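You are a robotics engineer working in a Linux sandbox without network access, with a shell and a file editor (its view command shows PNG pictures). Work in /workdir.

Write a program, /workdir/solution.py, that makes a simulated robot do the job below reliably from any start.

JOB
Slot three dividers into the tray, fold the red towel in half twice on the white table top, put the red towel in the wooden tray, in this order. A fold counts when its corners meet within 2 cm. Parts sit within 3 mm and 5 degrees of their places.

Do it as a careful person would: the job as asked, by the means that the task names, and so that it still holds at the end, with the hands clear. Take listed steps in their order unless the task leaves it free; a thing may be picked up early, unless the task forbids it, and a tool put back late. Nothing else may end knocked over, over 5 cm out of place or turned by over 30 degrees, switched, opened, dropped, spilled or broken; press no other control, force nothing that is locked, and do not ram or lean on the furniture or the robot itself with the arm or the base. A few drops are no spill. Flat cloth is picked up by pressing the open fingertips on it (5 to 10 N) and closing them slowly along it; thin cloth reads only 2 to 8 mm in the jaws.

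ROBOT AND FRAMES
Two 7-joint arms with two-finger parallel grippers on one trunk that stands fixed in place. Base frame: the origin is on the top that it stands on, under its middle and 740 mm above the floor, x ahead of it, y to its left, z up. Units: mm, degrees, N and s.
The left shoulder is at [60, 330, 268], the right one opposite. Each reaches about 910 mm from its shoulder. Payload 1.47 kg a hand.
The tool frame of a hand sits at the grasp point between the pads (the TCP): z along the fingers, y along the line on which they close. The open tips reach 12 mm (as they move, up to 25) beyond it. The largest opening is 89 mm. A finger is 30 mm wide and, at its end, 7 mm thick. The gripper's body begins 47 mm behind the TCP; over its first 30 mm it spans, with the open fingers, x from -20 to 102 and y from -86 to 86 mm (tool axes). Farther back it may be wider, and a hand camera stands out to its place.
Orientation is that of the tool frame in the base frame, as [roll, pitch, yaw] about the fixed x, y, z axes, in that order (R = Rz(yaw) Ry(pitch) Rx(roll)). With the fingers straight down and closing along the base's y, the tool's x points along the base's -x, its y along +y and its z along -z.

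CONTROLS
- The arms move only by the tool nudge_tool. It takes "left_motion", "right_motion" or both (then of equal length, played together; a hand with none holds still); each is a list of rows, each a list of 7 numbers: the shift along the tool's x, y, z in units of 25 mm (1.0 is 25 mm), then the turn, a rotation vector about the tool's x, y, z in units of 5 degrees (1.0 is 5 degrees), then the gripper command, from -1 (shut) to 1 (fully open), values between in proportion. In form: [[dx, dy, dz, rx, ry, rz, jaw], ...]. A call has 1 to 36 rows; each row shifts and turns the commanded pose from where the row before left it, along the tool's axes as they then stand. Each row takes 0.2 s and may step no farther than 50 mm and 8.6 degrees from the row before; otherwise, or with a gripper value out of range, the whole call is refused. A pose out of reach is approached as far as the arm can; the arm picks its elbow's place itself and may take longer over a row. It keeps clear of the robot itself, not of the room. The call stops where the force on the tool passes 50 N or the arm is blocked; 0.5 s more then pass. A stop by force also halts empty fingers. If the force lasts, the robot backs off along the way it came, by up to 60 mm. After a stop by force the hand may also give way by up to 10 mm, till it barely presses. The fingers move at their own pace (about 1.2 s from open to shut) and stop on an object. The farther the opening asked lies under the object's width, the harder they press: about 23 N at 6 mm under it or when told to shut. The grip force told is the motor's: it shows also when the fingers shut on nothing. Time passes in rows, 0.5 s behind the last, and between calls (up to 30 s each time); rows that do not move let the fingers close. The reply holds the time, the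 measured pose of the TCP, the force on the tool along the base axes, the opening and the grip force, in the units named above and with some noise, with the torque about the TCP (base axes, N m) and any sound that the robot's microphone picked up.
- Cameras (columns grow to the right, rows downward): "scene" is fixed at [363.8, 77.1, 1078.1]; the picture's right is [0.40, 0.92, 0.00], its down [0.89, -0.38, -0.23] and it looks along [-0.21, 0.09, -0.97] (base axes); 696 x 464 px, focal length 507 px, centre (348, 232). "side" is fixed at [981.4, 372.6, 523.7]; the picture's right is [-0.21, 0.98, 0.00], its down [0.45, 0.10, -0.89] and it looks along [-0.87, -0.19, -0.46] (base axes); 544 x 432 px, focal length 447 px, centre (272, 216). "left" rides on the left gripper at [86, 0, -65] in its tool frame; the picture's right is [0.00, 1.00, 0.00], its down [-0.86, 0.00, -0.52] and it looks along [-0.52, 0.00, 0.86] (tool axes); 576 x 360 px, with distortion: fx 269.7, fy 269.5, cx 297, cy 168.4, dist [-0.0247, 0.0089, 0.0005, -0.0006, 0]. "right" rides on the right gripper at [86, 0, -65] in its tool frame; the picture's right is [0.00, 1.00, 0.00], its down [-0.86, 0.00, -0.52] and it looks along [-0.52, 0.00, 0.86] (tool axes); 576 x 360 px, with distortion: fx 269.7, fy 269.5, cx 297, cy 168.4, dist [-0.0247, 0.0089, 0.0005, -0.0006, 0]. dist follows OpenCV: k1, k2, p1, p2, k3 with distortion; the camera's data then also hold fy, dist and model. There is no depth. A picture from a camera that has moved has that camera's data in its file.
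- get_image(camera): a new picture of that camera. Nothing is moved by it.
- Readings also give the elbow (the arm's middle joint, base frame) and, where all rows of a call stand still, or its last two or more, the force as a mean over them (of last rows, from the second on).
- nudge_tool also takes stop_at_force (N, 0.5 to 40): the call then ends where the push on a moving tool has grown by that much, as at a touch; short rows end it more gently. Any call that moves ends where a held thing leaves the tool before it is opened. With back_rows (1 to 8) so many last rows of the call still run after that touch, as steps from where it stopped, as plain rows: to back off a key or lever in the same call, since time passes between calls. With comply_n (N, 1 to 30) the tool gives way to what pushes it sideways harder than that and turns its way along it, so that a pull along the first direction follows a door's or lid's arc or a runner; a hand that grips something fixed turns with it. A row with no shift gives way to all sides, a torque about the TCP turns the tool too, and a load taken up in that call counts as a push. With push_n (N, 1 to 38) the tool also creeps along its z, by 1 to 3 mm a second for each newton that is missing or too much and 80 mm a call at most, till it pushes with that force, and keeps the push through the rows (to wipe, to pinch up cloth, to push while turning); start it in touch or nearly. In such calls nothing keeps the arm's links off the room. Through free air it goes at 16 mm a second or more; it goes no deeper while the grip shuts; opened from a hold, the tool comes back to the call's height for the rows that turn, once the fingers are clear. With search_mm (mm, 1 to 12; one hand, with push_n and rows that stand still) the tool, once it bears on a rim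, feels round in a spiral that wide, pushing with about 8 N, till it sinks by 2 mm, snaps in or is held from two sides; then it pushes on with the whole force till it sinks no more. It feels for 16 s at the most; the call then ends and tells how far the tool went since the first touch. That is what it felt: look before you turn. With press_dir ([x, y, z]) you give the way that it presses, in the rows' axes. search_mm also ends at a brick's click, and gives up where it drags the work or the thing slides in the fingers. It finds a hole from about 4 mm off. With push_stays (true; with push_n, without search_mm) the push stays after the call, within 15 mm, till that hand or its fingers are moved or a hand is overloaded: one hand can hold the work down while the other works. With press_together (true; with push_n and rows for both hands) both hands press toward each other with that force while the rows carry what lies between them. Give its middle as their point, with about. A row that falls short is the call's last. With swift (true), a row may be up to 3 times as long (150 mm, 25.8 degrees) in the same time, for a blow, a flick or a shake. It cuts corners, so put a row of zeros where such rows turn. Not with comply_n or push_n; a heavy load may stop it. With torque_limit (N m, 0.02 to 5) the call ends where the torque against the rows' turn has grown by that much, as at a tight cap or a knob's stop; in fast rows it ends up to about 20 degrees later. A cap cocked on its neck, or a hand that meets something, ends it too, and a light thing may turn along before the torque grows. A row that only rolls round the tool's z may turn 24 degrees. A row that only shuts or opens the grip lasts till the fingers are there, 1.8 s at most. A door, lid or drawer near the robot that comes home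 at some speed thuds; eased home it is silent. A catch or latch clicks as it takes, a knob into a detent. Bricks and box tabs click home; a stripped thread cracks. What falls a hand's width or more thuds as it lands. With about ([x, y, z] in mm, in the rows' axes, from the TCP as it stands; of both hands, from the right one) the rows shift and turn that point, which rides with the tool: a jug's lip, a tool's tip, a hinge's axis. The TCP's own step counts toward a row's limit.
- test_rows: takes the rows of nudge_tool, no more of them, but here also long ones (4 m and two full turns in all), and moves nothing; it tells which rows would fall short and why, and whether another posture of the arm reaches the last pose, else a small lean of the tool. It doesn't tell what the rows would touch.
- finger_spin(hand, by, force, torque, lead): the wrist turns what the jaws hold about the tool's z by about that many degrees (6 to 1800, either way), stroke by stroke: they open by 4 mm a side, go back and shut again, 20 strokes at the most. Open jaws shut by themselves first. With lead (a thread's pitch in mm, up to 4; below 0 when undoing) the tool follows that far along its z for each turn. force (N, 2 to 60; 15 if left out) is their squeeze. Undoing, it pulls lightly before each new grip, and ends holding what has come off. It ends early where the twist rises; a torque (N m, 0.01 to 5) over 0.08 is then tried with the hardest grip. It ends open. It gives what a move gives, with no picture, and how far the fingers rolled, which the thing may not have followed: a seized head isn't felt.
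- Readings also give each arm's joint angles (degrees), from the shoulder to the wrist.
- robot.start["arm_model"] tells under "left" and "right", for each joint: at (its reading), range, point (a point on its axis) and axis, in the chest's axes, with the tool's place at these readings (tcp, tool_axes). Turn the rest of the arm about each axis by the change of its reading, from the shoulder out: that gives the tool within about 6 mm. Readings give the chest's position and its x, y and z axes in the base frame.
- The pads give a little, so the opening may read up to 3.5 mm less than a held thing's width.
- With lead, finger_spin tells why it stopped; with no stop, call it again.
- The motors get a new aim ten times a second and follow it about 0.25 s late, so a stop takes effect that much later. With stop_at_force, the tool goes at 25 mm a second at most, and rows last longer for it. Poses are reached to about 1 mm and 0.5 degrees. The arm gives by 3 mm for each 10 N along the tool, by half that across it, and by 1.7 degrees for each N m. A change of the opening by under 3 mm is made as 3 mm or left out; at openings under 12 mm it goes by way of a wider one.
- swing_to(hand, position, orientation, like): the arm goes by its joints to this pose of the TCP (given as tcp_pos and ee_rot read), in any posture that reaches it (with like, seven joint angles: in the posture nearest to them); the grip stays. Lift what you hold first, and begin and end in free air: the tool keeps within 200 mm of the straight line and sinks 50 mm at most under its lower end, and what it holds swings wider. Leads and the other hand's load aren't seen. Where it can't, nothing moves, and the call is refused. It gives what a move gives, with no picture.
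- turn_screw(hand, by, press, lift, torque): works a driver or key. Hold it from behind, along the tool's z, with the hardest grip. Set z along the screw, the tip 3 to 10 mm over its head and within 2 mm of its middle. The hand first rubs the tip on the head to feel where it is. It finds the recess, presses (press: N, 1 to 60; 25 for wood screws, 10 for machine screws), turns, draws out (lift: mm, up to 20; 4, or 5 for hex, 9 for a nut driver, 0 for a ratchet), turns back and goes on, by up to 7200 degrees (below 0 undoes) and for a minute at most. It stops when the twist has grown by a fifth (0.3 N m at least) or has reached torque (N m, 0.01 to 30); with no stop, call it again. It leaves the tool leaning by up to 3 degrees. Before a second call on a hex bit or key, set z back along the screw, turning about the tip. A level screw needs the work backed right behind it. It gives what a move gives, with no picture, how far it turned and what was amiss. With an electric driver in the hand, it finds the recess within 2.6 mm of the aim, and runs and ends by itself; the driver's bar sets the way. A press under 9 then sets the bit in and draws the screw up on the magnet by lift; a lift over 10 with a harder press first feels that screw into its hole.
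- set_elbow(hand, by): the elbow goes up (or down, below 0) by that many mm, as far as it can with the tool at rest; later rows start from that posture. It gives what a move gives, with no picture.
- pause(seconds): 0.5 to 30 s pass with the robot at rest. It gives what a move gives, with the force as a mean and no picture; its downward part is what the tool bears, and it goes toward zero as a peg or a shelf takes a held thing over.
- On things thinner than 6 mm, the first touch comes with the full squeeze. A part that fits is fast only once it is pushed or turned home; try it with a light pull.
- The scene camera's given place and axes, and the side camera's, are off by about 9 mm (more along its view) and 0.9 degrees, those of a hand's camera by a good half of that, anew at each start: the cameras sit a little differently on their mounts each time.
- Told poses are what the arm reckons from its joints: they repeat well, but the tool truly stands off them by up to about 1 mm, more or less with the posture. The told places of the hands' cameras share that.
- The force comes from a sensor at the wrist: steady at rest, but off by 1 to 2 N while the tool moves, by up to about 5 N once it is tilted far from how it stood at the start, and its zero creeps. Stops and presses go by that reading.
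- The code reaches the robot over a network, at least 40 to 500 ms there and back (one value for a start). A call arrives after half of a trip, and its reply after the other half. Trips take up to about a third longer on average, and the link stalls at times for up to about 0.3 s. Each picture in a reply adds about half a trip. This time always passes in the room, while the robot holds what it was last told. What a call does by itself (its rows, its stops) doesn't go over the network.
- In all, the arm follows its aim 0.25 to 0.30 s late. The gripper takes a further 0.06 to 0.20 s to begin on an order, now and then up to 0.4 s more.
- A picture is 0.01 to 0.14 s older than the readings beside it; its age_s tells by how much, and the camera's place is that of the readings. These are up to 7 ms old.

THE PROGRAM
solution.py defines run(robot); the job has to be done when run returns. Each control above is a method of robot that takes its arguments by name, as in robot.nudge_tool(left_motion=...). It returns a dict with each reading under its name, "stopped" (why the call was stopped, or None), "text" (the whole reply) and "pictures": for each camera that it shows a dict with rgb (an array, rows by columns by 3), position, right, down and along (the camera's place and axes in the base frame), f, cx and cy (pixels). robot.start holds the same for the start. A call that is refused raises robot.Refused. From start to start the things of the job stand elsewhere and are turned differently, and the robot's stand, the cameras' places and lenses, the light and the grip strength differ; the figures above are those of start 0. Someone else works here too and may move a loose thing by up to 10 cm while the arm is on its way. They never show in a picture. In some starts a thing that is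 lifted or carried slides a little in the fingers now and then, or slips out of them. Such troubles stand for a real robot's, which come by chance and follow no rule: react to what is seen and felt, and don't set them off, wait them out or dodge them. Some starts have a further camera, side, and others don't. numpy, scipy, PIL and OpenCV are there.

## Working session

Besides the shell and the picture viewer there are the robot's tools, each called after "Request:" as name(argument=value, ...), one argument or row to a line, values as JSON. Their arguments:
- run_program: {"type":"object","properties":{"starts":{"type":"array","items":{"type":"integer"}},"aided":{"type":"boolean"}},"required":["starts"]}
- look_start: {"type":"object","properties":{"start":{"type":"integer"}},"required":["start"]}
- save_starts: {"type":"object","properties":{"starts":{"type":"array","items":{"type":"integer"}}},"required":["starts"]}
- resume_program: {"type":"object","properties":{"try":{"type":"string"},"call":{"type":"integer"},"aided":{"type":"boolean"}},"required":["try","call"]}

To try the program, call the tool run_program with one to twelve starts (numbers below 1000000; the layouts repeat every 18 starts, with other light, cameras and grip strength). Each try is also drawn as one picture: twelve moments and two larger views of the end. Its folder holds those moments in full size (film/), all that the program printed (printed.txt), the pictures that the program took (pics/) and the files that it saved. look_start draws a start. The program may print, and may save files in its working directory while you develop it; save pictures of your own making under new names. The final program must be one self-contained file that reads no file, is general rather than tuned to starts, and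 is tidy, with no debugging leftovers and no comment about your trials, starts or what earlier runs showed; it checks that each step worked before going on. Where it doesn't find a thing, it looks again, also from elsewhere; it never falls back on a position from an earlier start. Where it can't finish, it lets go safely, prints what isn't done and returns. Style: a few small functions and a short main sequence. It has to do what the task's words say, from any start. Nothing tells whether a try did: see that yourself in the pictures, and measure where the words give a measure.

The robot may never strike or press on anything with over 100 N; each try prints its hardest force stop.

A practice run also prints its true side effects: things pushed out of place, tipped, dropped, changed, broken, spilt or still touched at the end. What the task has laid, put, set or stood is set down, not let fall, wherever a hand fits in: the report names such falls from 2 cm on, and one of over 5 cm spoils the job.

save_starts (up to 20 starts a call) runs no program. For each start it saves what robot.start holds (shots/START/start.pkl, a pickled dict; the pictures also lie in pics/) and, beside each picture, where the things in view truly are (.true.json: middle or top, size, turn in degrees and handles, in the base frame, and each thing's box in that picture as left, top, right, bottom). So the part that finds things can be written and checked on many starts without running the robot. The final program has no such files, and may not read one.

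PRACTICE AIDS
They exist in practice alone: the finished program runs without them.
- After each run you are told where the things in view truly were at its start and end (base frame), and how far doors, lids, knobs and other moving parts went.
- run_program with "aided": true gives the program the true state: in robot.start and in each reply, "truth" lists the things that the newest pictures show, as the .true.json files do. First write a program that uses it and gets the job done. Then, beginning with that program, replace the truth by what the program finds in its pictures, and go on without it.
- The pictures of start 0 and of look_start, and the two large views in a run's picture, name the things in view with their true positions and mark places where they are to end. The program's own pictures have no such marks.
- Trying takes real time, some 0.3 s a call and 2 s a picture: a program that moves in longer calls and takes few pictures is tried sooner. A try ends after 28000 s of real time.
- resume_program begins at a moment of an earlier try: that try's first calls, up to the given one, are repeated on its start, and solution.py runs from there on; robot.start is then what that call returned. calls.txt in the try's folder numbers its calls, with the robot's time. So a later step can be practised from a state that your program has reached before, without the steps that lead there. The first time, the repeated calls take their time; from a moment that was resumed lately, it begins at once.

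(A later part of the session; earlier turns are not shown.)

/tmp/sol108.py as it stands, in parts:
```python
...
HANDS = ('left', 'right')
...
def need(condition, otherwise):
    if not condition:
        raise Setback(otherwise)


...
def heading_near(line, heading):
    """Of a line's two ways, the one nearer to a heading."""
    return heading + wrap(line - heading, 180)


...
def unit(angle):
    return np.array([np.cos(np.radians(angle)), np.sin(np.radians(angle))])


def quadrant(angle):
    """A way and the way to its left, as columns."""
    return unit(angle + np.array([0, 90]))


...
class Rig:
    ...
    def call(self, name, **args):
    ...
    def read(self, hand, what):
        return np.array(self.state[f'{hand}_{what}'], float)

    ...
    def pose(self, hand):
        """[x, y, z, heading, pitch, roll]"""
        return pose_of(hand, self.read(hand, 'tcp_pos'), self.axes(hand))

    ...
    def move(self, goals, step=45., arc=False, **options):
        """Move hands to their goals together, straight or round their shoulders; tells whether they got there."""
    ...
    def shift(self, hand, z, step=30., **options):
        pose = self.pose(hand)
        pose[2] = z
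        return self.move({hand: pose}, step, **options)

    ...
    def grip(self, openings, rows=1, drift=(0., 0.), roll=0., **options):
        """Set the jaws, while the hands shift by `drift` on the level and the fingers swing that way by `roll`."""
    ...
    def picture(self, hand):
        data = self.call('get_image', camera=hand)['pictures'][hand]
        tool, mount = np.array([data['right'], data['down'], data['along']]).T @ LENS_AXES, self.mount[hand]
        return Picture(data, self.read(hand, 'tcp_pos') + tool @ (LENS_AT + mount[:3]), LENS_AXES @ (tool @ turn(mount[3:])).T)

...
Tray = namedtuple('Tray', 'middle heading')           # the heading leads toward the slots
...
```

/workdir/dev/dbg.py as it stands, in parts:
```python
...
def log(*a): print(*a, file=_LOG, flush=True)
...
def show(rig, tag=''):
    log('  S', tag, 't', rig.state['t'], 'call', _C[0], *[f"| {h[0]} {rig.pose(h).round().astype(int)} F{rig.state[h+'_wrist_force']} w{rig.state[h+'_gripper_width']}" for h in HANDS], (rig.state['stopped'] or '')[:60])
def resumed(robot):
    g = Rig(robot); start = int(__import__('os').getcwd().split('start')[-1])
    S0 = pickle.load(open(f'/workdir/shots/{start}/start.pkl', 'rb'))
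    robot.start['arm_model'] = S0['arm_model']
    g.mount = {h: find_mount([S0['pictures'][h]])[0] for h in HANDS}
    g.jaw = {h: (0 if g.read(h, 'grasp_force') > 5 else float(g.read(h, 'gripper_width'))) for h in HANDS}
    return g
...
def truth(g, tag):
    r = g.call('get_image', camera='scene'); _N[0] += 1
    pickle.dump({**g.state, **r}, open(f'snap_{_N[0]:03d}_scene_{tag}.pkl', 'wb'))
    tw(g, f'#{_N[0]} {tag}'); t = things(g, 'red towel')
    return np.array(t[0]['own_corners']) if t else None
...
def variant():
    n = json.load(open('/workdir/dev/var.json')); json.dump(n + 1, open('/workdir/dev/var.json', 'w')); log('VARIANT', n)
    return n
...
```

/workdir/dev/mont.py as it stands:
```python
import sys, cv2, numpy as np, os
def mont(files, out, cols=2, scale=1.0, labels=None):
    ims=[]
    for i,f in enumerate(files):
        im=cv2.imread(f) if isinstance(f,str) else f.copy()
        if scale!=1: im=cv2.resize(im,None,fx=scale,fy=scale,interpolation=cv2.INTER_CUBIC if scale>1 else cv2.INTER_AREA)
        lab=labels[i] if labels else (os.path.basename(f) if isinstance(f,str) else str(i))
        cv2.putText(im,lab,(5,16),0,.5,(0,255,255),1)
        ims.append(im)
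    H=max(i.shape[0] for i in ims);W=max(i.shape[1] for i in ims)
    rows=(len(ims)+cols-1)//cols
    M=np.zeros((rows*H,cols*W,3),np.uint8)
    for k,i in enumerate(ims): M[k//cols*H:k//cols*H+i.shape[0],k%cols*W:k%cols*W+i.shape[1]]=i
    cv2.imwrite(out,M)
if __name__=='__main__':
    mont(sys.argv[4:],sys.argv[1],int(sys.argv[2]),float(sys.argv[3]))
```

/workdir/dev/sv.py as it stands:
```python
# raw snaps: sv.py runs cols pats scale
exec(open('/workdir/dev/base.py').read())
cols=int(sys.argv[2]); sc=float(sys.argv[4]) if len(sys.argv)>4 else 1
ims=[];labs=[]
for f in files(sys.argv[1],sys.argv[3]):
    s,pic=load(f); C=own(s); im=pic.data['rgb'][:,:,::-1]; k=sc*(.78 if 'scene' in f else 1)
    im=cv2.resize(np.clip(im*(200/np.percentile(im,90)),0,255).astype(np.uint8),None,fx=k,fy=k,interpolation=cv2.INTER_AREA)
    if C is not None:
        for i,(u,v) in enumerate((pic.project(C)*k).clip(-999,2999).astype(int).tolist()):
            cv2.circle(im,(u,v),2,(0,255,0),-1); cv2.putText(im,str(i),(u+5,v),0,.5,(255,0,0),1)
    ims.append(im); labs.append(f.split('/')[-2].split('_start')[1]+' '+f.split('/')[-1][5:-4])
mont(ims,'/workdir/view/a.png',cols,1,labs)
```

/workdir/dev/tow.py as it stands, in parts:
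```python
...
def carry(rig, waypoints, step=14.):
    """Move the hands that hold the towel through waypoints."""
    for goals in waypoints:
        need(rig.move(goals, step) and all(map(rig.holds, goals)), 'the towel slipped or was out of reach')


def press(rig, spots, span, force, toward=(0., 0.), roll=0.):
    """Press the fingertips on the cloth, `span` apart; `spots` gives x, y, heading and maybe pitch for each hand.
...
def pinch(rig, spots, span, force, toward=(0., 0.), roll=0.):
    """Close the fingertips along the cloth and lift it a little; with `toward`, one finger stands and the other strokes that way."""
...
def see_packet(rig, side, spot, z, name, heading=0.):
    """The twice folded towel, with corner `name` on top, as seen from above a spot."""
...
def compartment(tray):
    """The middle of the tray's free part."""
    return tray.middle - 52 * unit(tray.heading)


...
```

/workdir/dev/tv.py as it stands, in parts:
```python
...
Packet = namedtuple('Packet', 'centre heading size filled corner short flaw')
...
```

```bash
cd /workdir && grep -B4 -A12 FOLDED runs/107_start10/log.txt | cut -c1-200; head -2 runs/107_start10/calls.txt; tail -2 runs/107_start10/calls.txt; wc -l runs/107_start10/calls.txt; sed -n '305,325p' runs/111_start8/calls.txt; cat dev/mk.sh dev/ed.py
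```

```text
  T #16 seepacket t 500.7 call 129 ([[429, 207, 2], [431, 206, 14], [430, 192, 18], [428, 208, 1]], 0.26, 24.0, 'spread', 23)
packet [324.2 131.7] -2.4503631591796875 [205.  157.2] 0.9813699511261836 [430.5 205.8] [ 1.5 12. ] 0.5004359366237582
  T #17 seepacket t 514.3 call 137 ([[430, 207, 2], [431, 208, 11], [430, 199, 16], [428, 208, 1]], 0.26, 23.0, 'spread', 17)
packet [324.4 133.4] -2.0929489135742188 [205.4 155.3] 0.9803466538026812 [430.4 207.2] [1.5 6. ] 0.4851051863558484
FOLDED True 137
  P 18 inspecttray call 140
tray 0.819054492791681 [220. 550.] 0
rim [221.05, 551.13, 0.01] 0.6685714285714286
seated 1.0 -96.0 98.0
seated 1.0 -96.0 99.0
seated 1.0 -96.0 98.0
  S closed t 531.5 call 146 | l [286 134  29  88   0   0] F[-2.9, 0.5, 9.1] w3.2 | r [ 320 -480  400    0   10    0] F[0.1, -0.1, 0.0] w30.4 
  S pinched t 532.8 call 147 | l [286 135  44  88   0   0] F[-0.3, 0.2, -0.6] w3.2 | r [ 320 -480  400    0   10    0] F[0.1, 0.1, -0.3] w30.4 
  T #19 hanging t 537.7 call 150 ([[423, 157, 2], [410, 182, 55], [430, 189, 82], [427, 152, 1]], 0.1, 244.0, 'spread', 89)
  T #20 laid t 553.8 call 158 ([[462, 532, -11], [401, 589, 8], [378, 628, 14], [458, 532, 1]], 0.27, 67.0, 'spread', 129)
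  T #21 seepacket t 562.3 call 163 ([[464, 532, -12], [401, 599, 8], [376, 632, 15], [459, 532, 0]], 0.28, 65.0, 'spread', 135)
packet [324.5 534.9] 3.2246217727661133 [239.4 190.5] 0.7808242325585091 [440.7 607.2] [ 1.2 24.2] 2.1548081939034476
1 4.6 s swing_to
2 4.7 s get_image
294 562.3 s swing_to
295 562.4 s get_image
295 runs/107_start10/calls.txt
305 538.6 s nudge_tool
306 541.9 s nudge_tool
307 543.2 s nudge_tool
308 543.3 s get_image
309 544.4 s nudge_tool
310 546.0 s swing_to
311 546.1 s get_image
312 548.9 s swing_to
313 550.9 s swing_to
314 552.9 s swing_to
315 553.0 s get_image
316 555.4 s swing_to
317 557.4 s swing_to
318 558.4 s nudge_tool
319 559.5 s nudge_tool
320 561.8 s nudge_tool
321 563.2 s nudge_tool
322 566.5 s nudge_tool
323 567.8 s nudge_tool
324 569.4 s nudge_tool
325 571.9 s nudge_tool
#!/bin/bash
cd /workdir; cat dev/lib1.py dev/cam.py dev/tv.py dev/dv.py dev/dbg.py $(for f in "$@"; do echo dev/$f.py; done) > solution.py; python3 -m py_compile solution.py && python3 -m pyflakes solution.py 2>/dev/null | grep undefined
class Ed:
    def __init__(s,n): s.f=f'/workdir/dev/{n}.py'; s.s=open(s.f).read()
    def rep(s,a,b):
        assert s.s.count(a)==1,(s.s.count(a),a); s.s=s.s.replace(a,b)
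    def between(s,a,b,new):
        i=s.s.index(a); j=s.s.index(b,i) if b else len(s.s); s.s=s.s[:i]+new+s.s[j:]
    def save(s): open(s.f,'w').write(s.s)
```

```bash
cd /workdir/dev && python sv.py '111_start[8]' 3 'snap_049,snap_05' 1; grep -A30 'FOLDED' ../runs/111_start8/log.txt | grep '^  [ST]' | cut -c1-200
```

```text
  S closed t 566.5 call 322 | l [320  92  28  -3   0  -1] F[-0.1, -1.6, 8.2] w12.0 | r [ 493 -487  440  -20    0    0] F[-0.6, 0.2, 0.5] w30.5 
  S pinched t 567.8 call 323 | l [318  94  44  -3   0   0] F[0.6, 0.3, -0.2] w10.9 | r [ 493 -488  440  -20    0    0] F[-0.4, -0.1, 0.3] w30.5 
  T #51 hanging t 571.9 call 326 ([[402, 210, 65], [376, 164, 29], [397, 168, 35], [400, 189, 39]], 0.09, 199.0, 'spread', 63)
  S down t 591.1 call 333 | l [290 517  37   0   0   0] F[0.4, 0.2, 1.0] w10.9 | r [ 493 -487  440  -20    0    0] F[-0.5, 0.1, 0.3] w30.5 stopped in row 6 (left hand): the force on the tool changed 
  T #52 laid t 591.1 call 334 ([[399, 612, 20], [371, 647, 11], [395, 637, 10], [396, 633, 20]], 0.23, 37.0, 'spread', 45)
  T #53 seepacket t 599.5 call 339 ([[399, 611, 19], [370, 647, 10], [395, 636, 10], [396, 633, 19]], 0.25, 35.0, 'spread', 47)
```

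View /workdir/view/a.png

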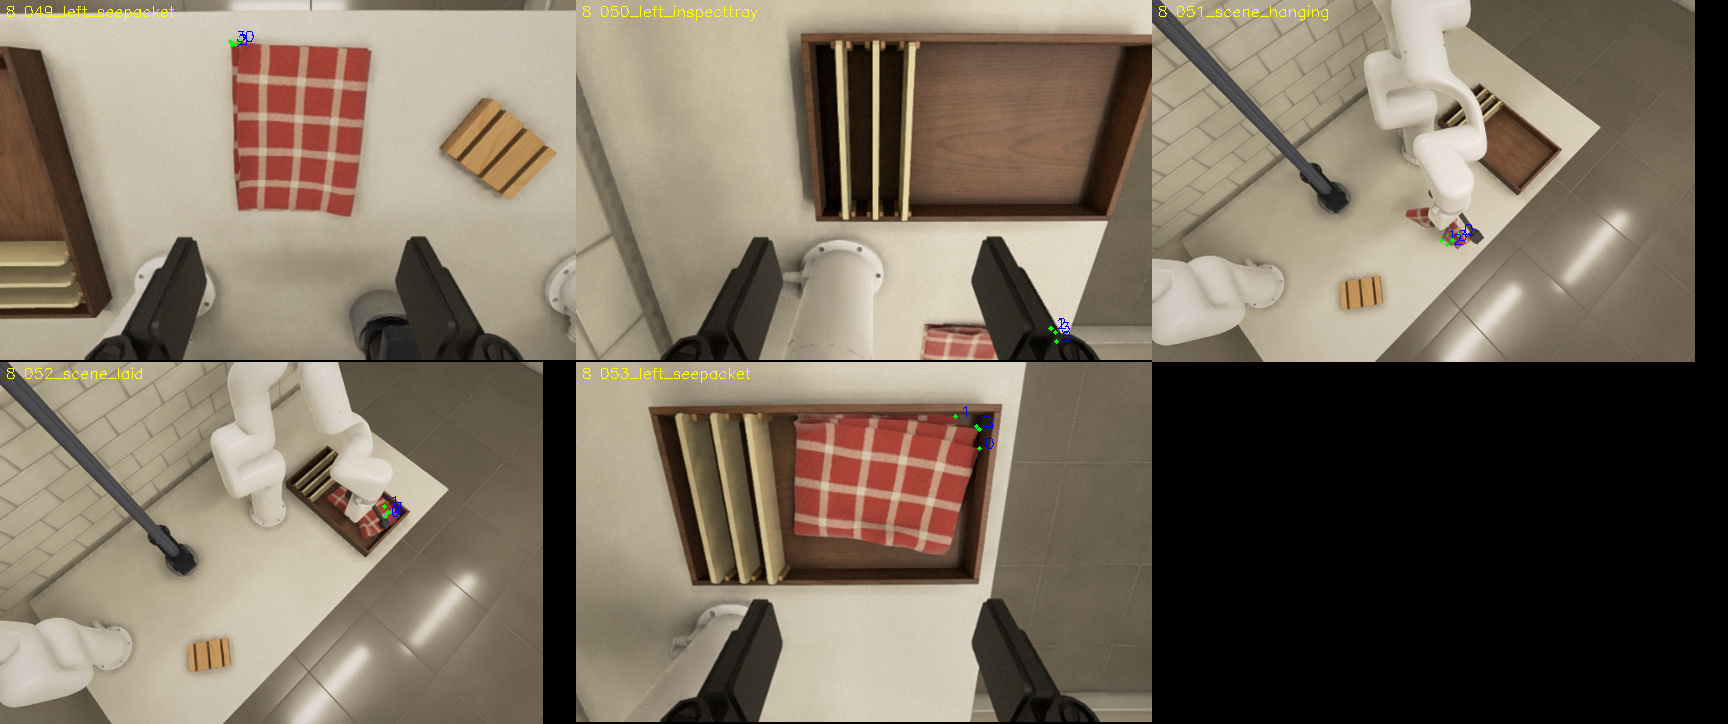

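```bash
cd /workdir/dev && cat > x28.py <<'E'
VARS = [
 dict(opening=50, inside=17, force=8, roll=4, lateral=10, end=-55),
]
def stow_towel(rig, tray, packet, name, opening, inside, force, roll, lateral, end):
    side = int(np.sign(tray.middle[1]))
    hand, place, ahead = HANDS[::side][0], compartment(tray), heading_near(tray.heading, 0)
    heading, onward = packet.heading, unit(packet.heading)
    spot = packet.centre + quadrant(heading) @ [inside - packet.size[0] / 2, lateral * side]
    need(pinch(rig, {hand: [*spot, heading + 90 * side]}, opening, force, onward, roll), 'the folded towel was not caught')
    rig.picture(hand); truth(rig, 'pinched')
    def at(x, z):
        return {hand: [*(place + quadrant(ahead) @ [x, lateral * side]), z, ahead + 90 * side]}
    front = (tray.middle - place) @ unit(ahead) + 230
    carry(rig, [{hand: [*(spot + x * onward), z, heading + 90 * side]} for x, z in ((60, 120), (140, 240))])
    truth(rig, 'hanging'); rig.call('get_image', camera='side')
    carry(rig, [{hand: [place[0] + front, 300 * side, 260, 90 * side]}, at(front, 260), at(front, 200)], 20)
    truth(rig, 'front')
    carry(rig, [at(92, 155), at(10, 95), at(end, 48)], 12)
    rig.move(at(end, 25), 4, stop_at_force=3)
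    show(rig, 'down'); truth(rig, 'laid')
    rig.grip({hand: 70}, 12, -30 * unit(ahead), push_n=5)
    rig.shift(hand, 130, 14)
    return see_packet(rig, side, place, 12, name, 90 * side)
@guarded
def run(robot):
    rig = resumed(robot); side = 1; v = VARS[variant() % len(VARS)]; log('RESUMED', v)
    packet = Packet(np.array([305.3, 135.4]), -3.11, np.array([209.5, 161.5]), 1, None, None, 0)
    tray = Tray(np.array([222.42, 549.92]), 180.26)
    try:
        stow_towel(rig, tray, packet, 0, **v)
    except Setback as e:
        log('SETBACK', e); truth(rig, 'setback')
E
echo 0 > var.json; ./mk.sh div tow x28; ls ../shots/8/pics
```

```text
000_left.json
000_left.png
000_left.true.json
000_right.json
000_right.png
000_right.true.json
000_scene.json
000_scene.png
000_scene.true.json
000_side.json
000_side.png
000_side.true.json
```

Request:
resume_program(
  try="111_start8",
  call=311,
  aided=true,
)

```text
start 8: the program ran to its end; ended at 589 s after 27 calls; force stops 0; side effects: none; picture: runs/112_start8/film.png
truly, at the start (base frame, mm): tray divider middle [262.0, -159.0, 30.0], turned 145.0 degrees; tray divider middle [284.0, -126.0, 30.0], turned 145.0 degrees; tray divider middle [307.0, -93.0, 30.0], turned 145.0 degrees; red towel middle [210.0, 162.0, 20.0], its own corners [[270.0, 258.0, 1.0], [165.0, 260.0, 3.0], [83.0, 53.0, 1.0], [297.0, 104.0, 1.0]], 28% lying open; white table top top [100.0, 200.0, 0.0], turned 90.0 degrees; wooden tray top [274.0, 550.0, 6.0], turned 90.0 degrees; wooden tray middle [222.0, 550.0, 20.0], turned 90.0 degrees; slotted block middle [284.0, -126.0, 11.0], turned 145.0 degrees
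truly, at the end (base frame, mm): tray divider middle [137.0, 548.0, 30.0], turned -90.0 degrees; tray divider middle [101.0, 549.0, 30.0], turned -90.0 degrees; tray divider middle [65.0, 549.0, 30.0], turned -90.0 degrees; red towel middle [332.0, 557.0, 24.0], its own corners [[363.0, 645.0, 28.0], [469.0, 531.0, -14.0], [469.0, 533.0, -18.0], [378.0, 648.0, 8.0]], 28% lying open; white table top top [100.0, 200.0, 0.0], turned 90.0 degrees; wooden tray top [267.0, 549.0, 6.0], turned 90.0 degrees; wooden tray middle [214.0, 549.0, 20.0], turned 90.0 degrees
```

```bash
cd /workdir; d=$(ls -td runs/* | head -1); echo $d; cut -c1-200 $d/log.txt; ls $d/pics | tail -5
```

```text
runs/112_start8
VARIANT 0
RESUMED {'opening': 50, 'inside': 17, 'force': 8, 'roll': 4, 'lateral': 10, 'end': -55}
  S closed t 558.1 call 6 | l [242 148  28  87   0   1] F[-1.9, 0.0, 9.1] w8.4 | r [ 320 -480  400    0   10    0] F[-0.4, -0.1, 0.6] w30.5 
  S pinched t 559.4 call 7 | l [242 149  44  87   0   0] F[0.6, 0.1, -0.2] w6.4 | r [ 320 -480  400    0   10    0] F[-0.5, 0.0, 0.6] w30.5 
  T #1 stowtowel t 559.4 call 8 ([[404, 218, 17], [413, 218, 1], [414, 222, 3], [415, 222, 11]], 0.26, 44.0, 'spread', 18)
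  T #2 pinched t 559.4 call 9 ([[404, 218, 17], [413, 218, 1], [414, 222, 3], [415, 222, 11]], 0.26, 44.0, 'spread', 18)
  T #3 hanging t 564.4 call 12 ([[363, 219, 50], [380, 194, 1], [378, 198, 3], [356, 217, 35]], 0.11, 238.0, 'spread', 57)
  T #4 front t 572.3 call 17 ([[457, 633, 9], [506, 490, -103], [515, 502, -110], [434, 636, 1]], 0.11, 197.0, 'spread', 193)
  S down t 580.7 call 21 | l [219 560  44  90   0   0] F[0.5, 0.4, 0.5] w6.4 | r [ 320 -480  400    0   10    0] F[-0.4, 0.1, 0.8] w30.5 stopped in row 3 (left hand): the force on the tool changed 
  T #5 laid t 580.7 call 22 ([[369, 642, 28], [468, 528, -20], [466, 530, -25], [385, 647, 8]], 0.26, 64.0, 'spread', 158)
  T #6 seepacket t 589.1 call 27 ([[363, 645, 28], [469, 531, -14], [469, 533, -18], [378, 648, 8]], 0.28, 63.0, 'spread', 161)
packet [317.2 570.1] -15.35546875 [262.5 163. ] 0.8164521400304211 [429.6 627.4] [18.7 19.6] 1.2894975677348732
375_scene.png
380_scene.json
380_scene.png
385_left.json
385_left.png
```

```bash
cd /workdir && cat > dev/pv.py <<'E'
# pv.py run cols idx... : pictures of a run's pics folder (by suffix order)
import sys,glob,cv2,numpy as np
exec(open('/workdir/dev/base.py').read())
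d=sorted(glob.glob(f'/workdir/runs/{sys.argv[1]}*'))
ims=[];labs=[]
for r in d:
    fs=sorted(glob.glob(r+'/pics/*.png'))
    for f in fs:
        if any(k in f.split('/')[-1] for k in sys.argv[3].split(',')):
            im=cv2.imread(f); ims.append(cv2.resize(im,(576,400),interpolation=cv2.INTER_AREA)); labs.append(r.split('/')[-1][:3]+' '+f.split('/')[-1])
n=int(sys.argv[4]) if len(sys.argv)>4 else len(ims)
mont(ims[-n:],'/workdir/view/a.png',int(sys.argv[2]),1,labs[-n:])
E
ls runs/112_start8/pics | grep png | tail -12 | tr '\n' ' '; python dev/pv.py 112 3 png 7
```

```text
357_left.png 366_left.png 367_scene.png 370_scene.png 371_side.png 375_scene.png 380_scene.png 385_left.png 
```

View /workdir/view/a.png

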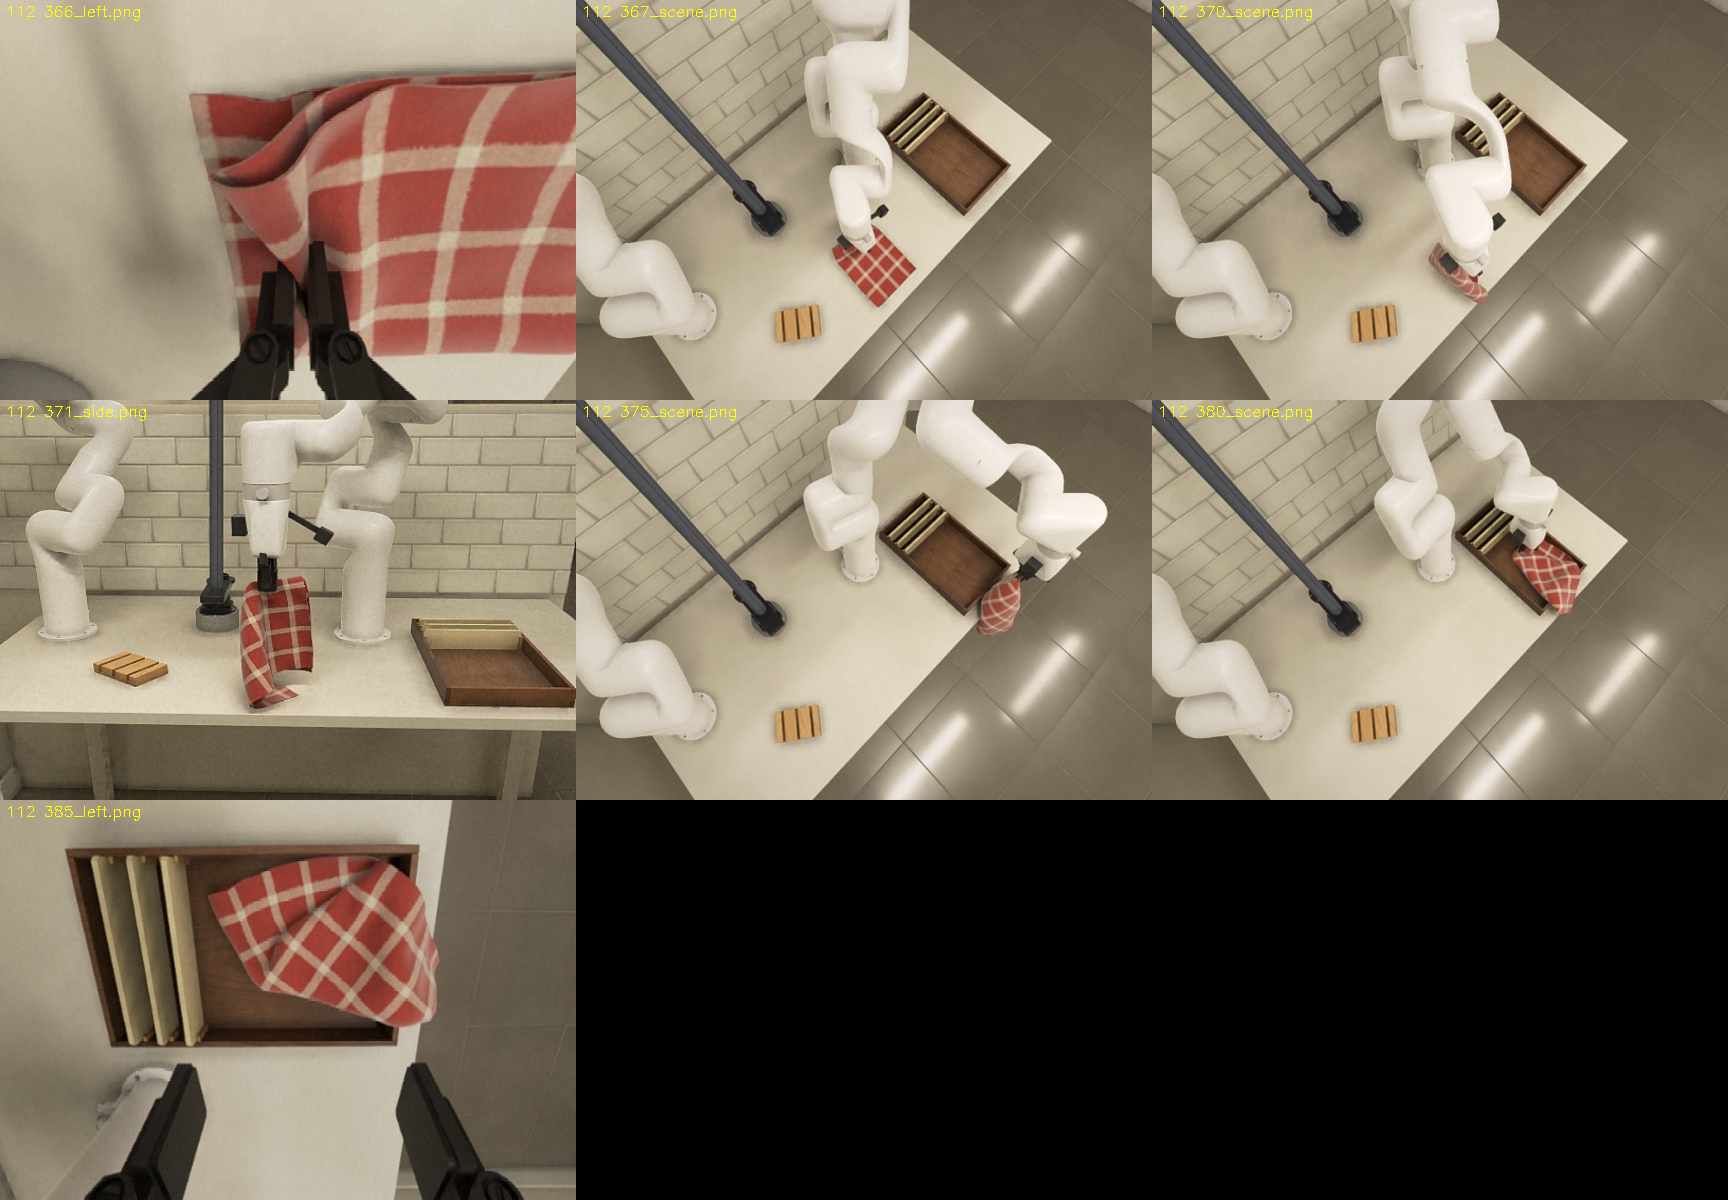

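```bash
cd /workdir/dev && cat > x28.py <<'E'
VARS = [
 dict(opening=50, inside=17, force=10, roll=10, unroll=0),
 dict(opening=64, inside=22, force=12, roll=8, unroll=0),
 dict(opening=50, inside=17, force=8, roll=15, unroll=0),
]
def stow_towel(rig, tray, packet, name, opening, inside, force, roll, unroll, lateral=10):
    side = int(np.sign(tray.middle[1]))
    hand, place, ahead = HANDS[::side][0], compartment(tray), heading_near(tray.heading, 0)
    heading, onward = packet.heading, unit(packet.heading)
    spot = packet.centre + quadrant(heading) @ [inside - packet.size[0] / 2, lateral * side]
    spots = {hand: [*spot, heading + 90 * side]}
    press(rig, spots, opening, force, onward, roll)
    show(rig, 'pressed'); log('torque', rig.read(hand, 'wrist_torque')); rig.picture(hand)
    if rig.grip({hand: 0}, 13, onward * (opening / 2 - 2), unroll, push_n=force):
        rig.grip({hand: 0}, 3, push_n=force)
    show(rig, 'closed')
    rig.move({hand: np.r_[rig.pose(hand)[:2], 55, heading + 90 * side]}, 8)
    show(rig, 'pinched'); rig.picture(hand)
    carry(rig, [{hand: [*(spot + x * onward), z, heading + 90 * side]} for x, z in ((70, 130), (140, 260))], 20)
    truth(rig, 'hanging'); rig.call('get_image', camera='side')
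@guarded
def run(robot):
    rig = resumed(robot); side = 1; v = VARS[variant() % len(VARS)]; log('RESUMED', v)
    packet = Packet(np.array([305.3, 135.4]), -3.11, np.array([209.5, 161.5]), 1, None, None, 0)
    tray = Tray(np.array([222.42, 549.92]), 180.26)
    try:
        stow_towel(rig, tray, packet, 0, **v)
    except Setback as e:
        log('SETBACK', e); truth(rig, 'setback')
E
echo 0 > var.json; ./mk.sh div tow x28
cat > pv.py <<'E'
# pv.py 'runs' cols 'substr' n : last n pictures of each run
import sys,glob,cv2,numpy as np
exec(open('/workdir/dev/base.py').read())
ims=[];labs=[]
for r in sorted(sum([glob.glob(f'/workdir/runs/{p}*') for p in sys.argv[1].split(',')],[])):
    fs=[f for f in sorted(glob.glob(r+'/pics/*.png')) if any(k in f.split('/')[-1] for k in sys.argv[3].split(','))][-int(sys.argv[4]):]
    for f in fs:
        im=cv2.imread(f)
        if 'side' in f: im=im[110:400,90:]
        ims.append(cv2.resize(im,(512,330),interpolation=cv2.INTER_AREA)); labs.append(r.split('/')[-1][:3]+' '+f.split('/')[-1])
mont(ims,'/workdir/view/a.png',int(sys.argv[2]),1,labs)
E
```

```text
(no output)
```

Request:
resume_program(
  try="111_start8",
  call=311,
  aided=true,
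)

```text
start 8: the program ran to its end; ended at 564 s after 13 calls; force stops 0; side effects: lt towel is still touched; picture: runs/113_start8/film.png
truly, at the start (base frame, mm): tray divider middle [262.0, -159.0, 30.0], turned 145.0 degrees; tray divider middle [284.0, -126.0, 30.0], turned 145.0 degrees; tray divider middle [307.0, -93.0, 30.0], turned 145.0 degrees; red towel middle [210.0, 162.0, 20.0], its own corners [[270.0, 258.0, 1.0], [165.0, 260.0, 3.0], [83.0, 53.0, 1.0], [297.0, 104.0, 1.0]], 28% lying open; white table top top [100.0, 200.0, 0.0], turned 90.0 degrees; wooden tray top [274.0, 550.0, 6.0], turned 90.0 degrees; wooden tray middle [222.0, 550.0, 20.0], turned 90.0 degrees; slotted block middle [284.0, -126.0, 11.0], turned 145.0 degrees
truly, at the end (base frame, mm): tray divider middle [146.0, 548.0, 30.0], turned -90.0 degrees; tray divider middle [111.0, 549.0, 30.0], turned -90.0 degrees; tray divider middle [75.0, 550.0, 30.0], turned -90.0 degrees; red towel middle [364.0, 122.0, 155.0], its own corners [[390.0, 188.0, 55.0], [351.0, 154.0, 28.0], [359.0, 166.0, 35.0], [376.0, 174.0, 41.0]], 8% lying open; white table top top [100.0, 200.0, 0.0], turned 90.0 degrees; wooden tray top [275.0, 549.0, 6.0], turned 90.0 degrees; slotted block middle [284.0, -126.0, 11.0], turned 145.0 degrees
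```

Request:
resume_program(
  try="111_start8",
  call=311,
  aided=true,
)

```text
start 8: the program ran to its end; ended at 565 s after 13 calls; force stops 0; side effects: lt towel is still touched; picture: runs/114_start8/film.png
truly, at the start (base frame, mm): tray divider middle [262.0, -159.0, 30.0], turned 145.0 degrees; tray divider middle [284.0, -126.0, 30.0], turned 145.0 degrees; tray divider middle [307.0, -93.0, 30.0], turned 145.0 degrees; red towel middle [210.0, 162.0, 20.0], its own corners [[270.0, 258.0, 1.0], [165.0, 260.0, 3.0], [83.0, 53.0, 1.0], [297.0, 104.0, 1.0]], 28% lying open; white table top top [100.0, 200.0, 0.0], turned 90.0 degrees; wooden tray top [274.0, 550.0, 6.0], turned 90.0 degrees; wooden tray middle [222.0, 550.0, 20.0], turned 90.0 degrees; slotted block middle [284.0, -126.0, 11.0], turned 145.0 degrees
truly, at the end (base frame, mm): tray divider middle [146.0, 548.0, 30.0], turned -90.0 degrees; tray divider middle [111.0, 549.0, 30.0], turned -90.0 degrees; tray divider middle [75.0, 550.0, 30.0], turned -90.0 degrees; red towel middle [362.0, 117.0, 128.0], its own corners [[376.0, 193.0, 71.0], [351.0, 58.0, 1.0], [342.0, 63.0, 3.0], [369.0, 200.0, 66.0]], 11% lying open; white table top top [100.0, 200.0, 0.0], turned 90.0 degrees; wooden tray top [275.0, 549.0, 6.0], turned 90.0 degrees; slotted block middle [284.0, -126.0, 11.0], turned 145.0 degrees
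```

Request:
resume_program(
  try="111_start8",
  call=311,
  aided=true,
)

```text
start 8: the program ran to its end; ended at 565 s after 13 calls; force stops 0; side effects: lt towel is still touched; picture: runs/115_start8/film.png
truly, at the start (base frame, mm): tray divider middle [262.0, -159.0, 30.0], turned 145.0 degrees; tray divider middle [284.0, -126.0, 30.0], turned 145.0 degrees; tray divider middle [307.0, -93.0, 30.0], turned 145.0 degrees; red towel middle [210.0, 162.0, 20.0], its own corners [[270.0, 258.0, 1.0], [165.0, 260.0, 3.0], [83.0, 53.0, 1.0], [297.0, 104.0, 1.0]], 28% lying open; white table top top [100.0, 200.0, 0.0], turned 90.0 degrees; wooden tray top [274.0, 550.0, 6.0], turned 90.0 degrees; wooden tray middle [222.0, 550.0, 20.0], turned 90.0 degrees; slotted block middle [284.0, -126.0, 11.0], turned 145.0 degrees
truly, at the end (base frame, mm): tray divider middle [146.0, 548.0, 30.0], turned -90.0 degrees; tray divider middle [111.0, 549.0, 30.0], turned -90.0 degrees; tray divider middle [75.0, 550.0, 30.0], turned -90.0 degrees; red towel middle [363.0, 131.0, 111.0], its own corners [[368.0, 195.0, 53.0], [388.0, 167.0, 1.0], [386.0, 172.0, 3.0], [362.0, 202.0, 44.0]], 11% lying open; white table top top [100.0, 200.0, 0.0], turned 90.0 degrees; wooden tray top [275.0, 549.0, 6.0], turned 90.0 degrees; slotted block middle [284.0, -126.0, 11.0], turned 145.0 degrees
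```

```bash
cd /workdir; for d in runs/11[3-5]_*; do echo $d; grep -v 'stowtowel\|VARIANT' $d/log.txt | sed 's/| r .*//' | cut -c1-170; done; python dev/pv.py 113,114,115 3 left,side 3
```

```text
runs/113_start8
RESUMED {'opening': 50, 'inside': 17, 'force': 10, 'roll': 10, 'unroll': 0}
  S pressed t 554.7 call 5 | l [218 150  26  86   0 -10] F[-1.1, -0.2, 5.1] w51.2 
torque [0.  0.1 0. ]
  S closed t 558.1 call 7 | l [241 148  27  87   0 -10] F[-2.6, 0.1, 8.7] w6.4 
  S pinched t 559.6 call 8 | l [241 149  53  87   0   0] F[0.5, 0.1, -0.1] w5.9 
  T #3 hanging t 563.6 call 12 ([[393, 188, 55], [356, 154, 28], [364, 166, 35], [380, 174, 41]], 0.08, 268.0, 'spread', 57)
runs/114_start8
RESUMED {'opening': 64, 'inside': 22, 'force': 12, 'roll': 8, 'unroll': 0}
  S pressed t 555.0 call 5 | l [224 150  21  86   0  -8] F[-0.8, 0.0, 3.4] w65.2 
torque [-0.   0.1  0. ]
  S closed t 558.6 call 7 | l [254 147  28  87   0  -8] F[-2.3, 0.0, 10.1] w15.1 
  S pinched t 560.0 call 8 | l [254 148  52  87   0   0] F[0.5, -0.1, -0.4] w14.8 
  T #3 hanging t 564.2 call 12 ([[393, 188, 72], [351, 58, 1], [342, 63, 3], [390, 194, 67]], 0.11, 255.0, 'spread', 156)
runs/115_start8
RESUMED {'opening': 50, 'inside': 17, 'force': 8, 'roll': 15, 'unroll': 0}
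  S pressed t 554.8 call 5 | l [219 150  29  87   0 -15] F[-1.2, -0.1, 3.9] w50.7 
torque [0.  0.1 0. ]
  S closed t 558.2 call 7 | l [242 148  30  87  -1 -15] F[-3.0, 0.2, 9.0] w6.7 
  S pinched t 560.2 call 8 | l [242 149  53  87   0   0] F[0.3, 0.1, -0.1] w4.8 
  T #3 hanging t 564.3 call 12 ([[372, 193, 53], [384, 174, 1], [381, 179, 3], [368, 200, 44]], 0.11, 249.0, 'spread', 56)
```

View /workdir/view/a.png

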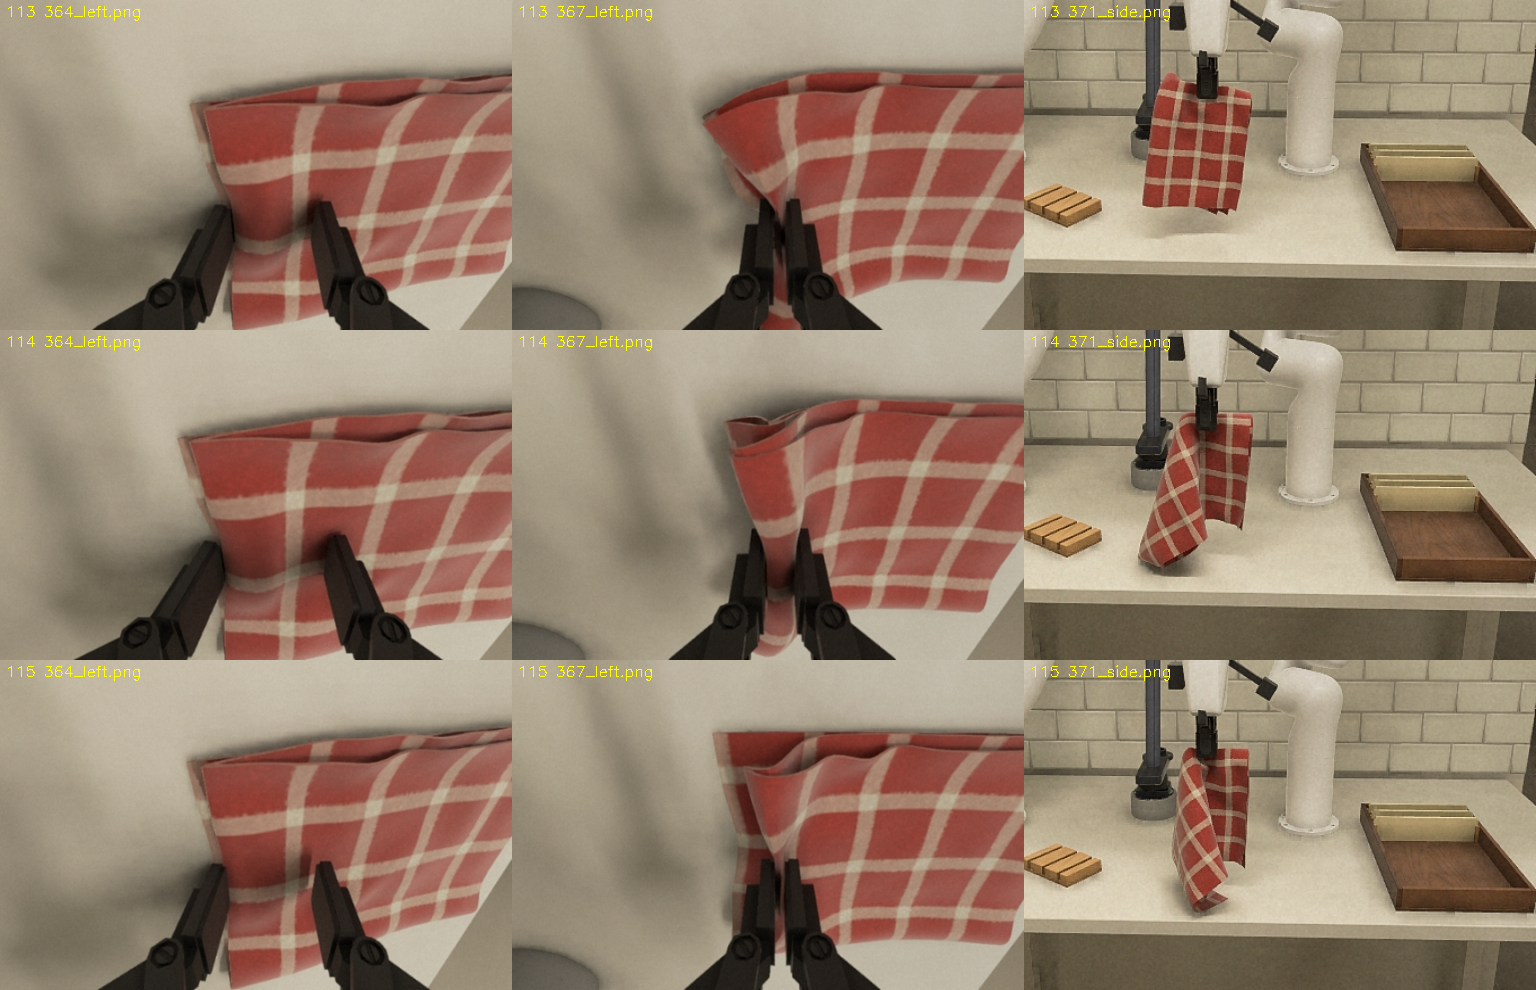

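```bash
cd /workdir/dev && cat > x28.py <<'E'
VARS = [
 [dict(opening=88, inside=56, force=10, roll=0, unroll=0, lateral=-10), dict(opening=88, inside=56, force=10, roll=0, unroll=0, lateral=-10, full=True)],
 [dict(opening=60, inside=42, force=10, roll=0, unroll=0, lateral=-52, full=True)],
]
def stow_towel(rig, tray, packet, name, opening, inside, force, roll, unroll, lateral=10, full=False):
    side = int(np.sign(tray.middle[1]))
    hand, place, ahead = HANDS[::side][0], compartment(tray), heading_near(tray.heading, 0)
    heading, onward = packet.heading, unit(packet.heading)
    spot = packet.centre + quadrant(heading) @ [inside - packet.size[0] / 2, lateral * side]
    spots = {hand: [*spot, heading + 90 * side]}
    press(rig, spots, opening, force, onward, roll)
    if rig.grip({hand: 0}, 15, onward * (opening / 2 - 2), unroll, push_n=force):
        rig.grip({hand: 0}, 3, push_n=force)
    show(rig, 'closed')
    base = rig.pose(hand)[:2]; tail = packet.size[0] - inside - opening / 2 + 4
    def over(x, z): return {hand: [*(base + x * onward), z, heading + 90 * side]}
    carry(rig, [over(3, 50), over(22, 95)], 12)
    show(rig, 'pinched'); rig.picture(hand)
    if not full:
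        rig.move(over(3, 50), 12); rig.move(over(0, 25), 4, stop_at_force=3)
        rig.grip({hand: opening}, 14, -onward * (opening / 2 - 2), push_n=6)
        rig.shift(hand, 130, 20)
        return see_packet(rig, side, packet.centre, 6, name)
    carry(rig, [over(70, 150), over(110, 220)], 20)
    truth(rig, 'hanging'); rig.call('get_image', camera='side')
    def at(x, z):
        return {hand: [*(place + quadrant(ahead) @ [x, lateral * side]), z, ahead + 90 * side]}
    front, end = (tray.middle - place) @ unit(ahead) + 230, 108 - tail
    carry(rig, [{hand: [place[0] + front, 300 * side, 220, 90 * side]}, at(front, 220), at(front, 170)], 25)
    carry(rig, [at(100, 135), at(end + 45, 85), at(end, 50)], 12)
    rig.move(at(end, 25), 4, stop_at_force=3)
    show(rig, 'down'); truth(rig, 'laid')
    rig.grip({hand: opening}, 14, -(opening / 2 - 2) * unit(ahead), push_n=6)
    rig.shift(hand, 130, 14)
    return see_packet(rig, side, place, 12, name, 90 * side)
@guarded
def run(robot):
    rig = resumed(robot); side = 1; vs = VARS[variant() % len(VARS)]
    packet = Packet(np.array([305.3, 135.4]), -3.11, np.array([209.5, 161.5]), 1, None, None, 0)
    tray = Tray(np.array([222.42, 549.92]), 180.26)
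    try:
        for v in vs:
            log('TRY', v)
            packet = stow_towel(rig, tray, packet, 0, **v)
    except Setback as e:
        log('SETBACK', e); truth(rig, 'setback')
E
echo 0 > var.json; ./mk.sh div tow x28
```

```text
(no output)
```

Request:
resume_program(
  try="111_start8",
  call=311,
  aided=true,
)

```text
start 8: the program ran to its end; ended at 617 s after 42 calls; force stops 0; side effects: none; picture: runs/116_start8/film.png
truly, at the start (base frame, mm): tray divider middle [262.0, -159.0, 30.0], turned 145.0 degrees; tray divider middle [284.0, -126.0, 30.0], turned 145.0 degrees; tray divider middle [307.0, -93.0, 30.0], turned 145.0 degrees; red towel middle [210.0, 162.0, 20.0], its own corners [[270.0, 258.0, 1.0], [165.0, 260.0, 3.0], [83.0, 53.0, 1.0], [297.0, 104.0, 1.0]], 28% lying open; white table top top [100.0, 200.0, 0.0], turned 90.0 degrees; wooden tray top [274.0, 550.0, 6.0], turned 90.0 degrees; wooden tray middle [222.0, 550.0, 20.0], turned 90.0 degrees; slotted block middle [284.0, -126.0, 11.0], turned 145.0 degrees
truly, at the end (base frame, mm): tray divider middle [146.0, 548.0, 30.0], turned -90.0 degrees; tray divider middle [111.0, 549.0, 30.0], turned -90.0 degrees; tray divider middle [75.0, 550.0, 30.0], turned -90.0 degrees; red towel middle [299.0, 551.0, 19.0], its own corners [[379.0, 621.0, 23.0], [378.0, 618.0, 7.0], [377.0, 630.0, 8.0], [378.0, 631.0, 15.0]], 17% lying open; white table top top [100.0, 200.0, 0.0], turned 90.0 degrees; wooden tray top [275.0, 549.0, 6.0], turned 90.0 degrees; wooden tray middle [223.0, 549.0, 20.0], turned 90.0 degrees
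```

Request:
resume_program(
  try="111_start8",
  call=311,
  aided=true,
)

```text
start 8: the program ran to its end; ended at 591 s after 26 calls; force stops 0; side effects: none; picture: runs/117_start8/film.png
truly, at the start (base frame, mm): tray divider middle [262.0, -159.0, 30.0], turned 145.0 degrees; tray divider middle [284.0, -126.0, 30.0], turned 145.0 degrees; tray divider middle [307.0, -93.0, 30.0], turned 145.0 degrees; red towel middle [210.0, 162.0, 20.0], its own corners [[270.0, 258.0, 1.0], [165.0, 260.0, 3.0], [83.0, 53.0, 1.0], [297.0, 104.0, 1.0]], 28% lying open; white table top top [100.0, 200.0, 0.0], turned 90.0 degrees; wooden tray top [274.0, 550.0, 6.0], turned 90.0 degrees; wooden tray middle [222.0, 550.0, 20.0], turned 90.0 degrees; slotted block middle [284.0, -126.0, 11.0], turned 145.0 degrees
truly, at the end (base frame, mm): tray divider middle [146.0, 548.0, 30.0], turned -90.0 degrees; tray divider middle [111.0, 549.0, 30.0], turned -90.0 degrees; tray divider middle [75.0, 550.0, 30.0], turned -90.0 degrees; red towel middle [318.0, 493.0, 23.0], its own corners [[381.0, 611.0, 15.0], [449.0, 439.0, 19.0], [461.0, 437.0, -1.0], [402.0, 529.0, 30.0]], 29% lying open; white table top top [100.0, 200.0, 0.0], turned 90.0 degrees; wooden tray top [275.0, 549.0, 6.0], turned 90.0 degrees; wooden tray middle [223.0, 549.0, 20.0], turned 90.0 degrees
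```

```bash
cd /workdir; for d in runs/11[67]_*; do echo $d; grep -v 'stowtowel\|VARIANT' $d/log.txt | sed 's/| r .*//' | cut -c1-170; done; python dev/pv.py 116,117 3 left,side 5
```

```text
runs/116_start8
TRY {'opening': 88, 'inside': 56, 'force': 10, 'roll': 0, 'unroll': 0, 'lateral': -10}
  S closed t 559.5 call 6 | l [299 124  29  87   0   0] F[-1.9, -0.2, 9.7] w12.3 
  S pinched t 562.8 call 8 | l [321 123  95  87   0   0] F[0.4, -0.4, -0.3] w10.9 
  T #2 seepacket t 575.4 call 16 ([[413, 199, 17], [407, 206, 1], [410, 209, 3], [411, 210, 11]], 0.24, 32.0, 'spread', 18)
packet [312.7 132.2] -2.8213958740234375 [190.7 161. ] 0.963539663732154 [412.2 208.6] [-1.2  9. ] 0.4203271813168651
TRY {'opening': 88, 'inside': 56, 'force': 10, 'roll': 0, 'unroll': 0, 'lateral': -10, 'full': True}
  S closed t 588.4 call 22 | l [315 121  28  87   0   0] F[-2.6, 0.2, 13.0] w10.9 
  S pinched t 591.3 call 24 | l [338 120  95  87   0   0] F[0.8, 0.0, -0.4] w10.9 
  T #4 hanging t 594.6 call 28 ([[463, 190, 105], [437, 189, 94], [447, 201, 99], [459, 199, 102]], 0.05, 244.0, 'spread', 28)
  S down t 608.8 call 36 | l [288 541  36  90   0   0] F[0.3, 0.4, 2.1] w10.4 
  T #5 laid t 608.8 call 37 ([[383, 620, 23], [383, 617, 7], [381, 629, 8], [383, 629, 15]], 0.15, 64.0, 'spread', 17)
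  T #6 seepacket t 616.9 call 42 ([[379, 621, 23], [378, 618, 7], [377, 630, 8], [378, 631, 15]], 0.17, 53.0, 'spread', 17)
packet [310.3 547.7] -1.098052978515625 [135.  165.4] 0.877979664711788 [380.2 630.9] [0.3 9. ] 0.3344958087175372
runs/117_start8
TRY {'opening': 60, 'inside': 42, 'force': 10, 'roll': 0, 'unroll': 0, 'lateral': -52, 'full': True}
  S closed t 558.5 call 6 | l [268  84  29  87   0   0] F[-2.2, 0.3, 10.7] w5.6 
  S pinched t 561.8 call 8 | l [290  83  95  87   1   0] F[0.6, 0.3, 0.0] w3.1 
  T #2 hanging t 565.1 call 12 ([[393, 177, 63], [374, 79, 1], [365, 82, 3], [357, 133, 7]], 0.12, 220.0, 'spread', 117)
  S down t 581.4 call 20 | l [242 499  41  90   0   0] F[0.6, 0.2, 0.7] w2.8 
  T #3 laid t 581.4 call 21 ([[381, 610, 15], [449, 438, 19], [461, 437, 0], [402, 529, 31]], 0.29, 55.0, 'spread', 191)
  T #4 seepacket t 591.0 call 26 ([[381, 611, 15], [449, 439, 19], [461, 437, -1], [402, 529, 30]], 0.29, 55.0, 'spread', 192)
packet [319.8 493.7] 25.45333480834961 [199.4 198.8] 0.8890717781495806 [369.9 628.3] [10.1  4.1] 2.1993447840496803
```

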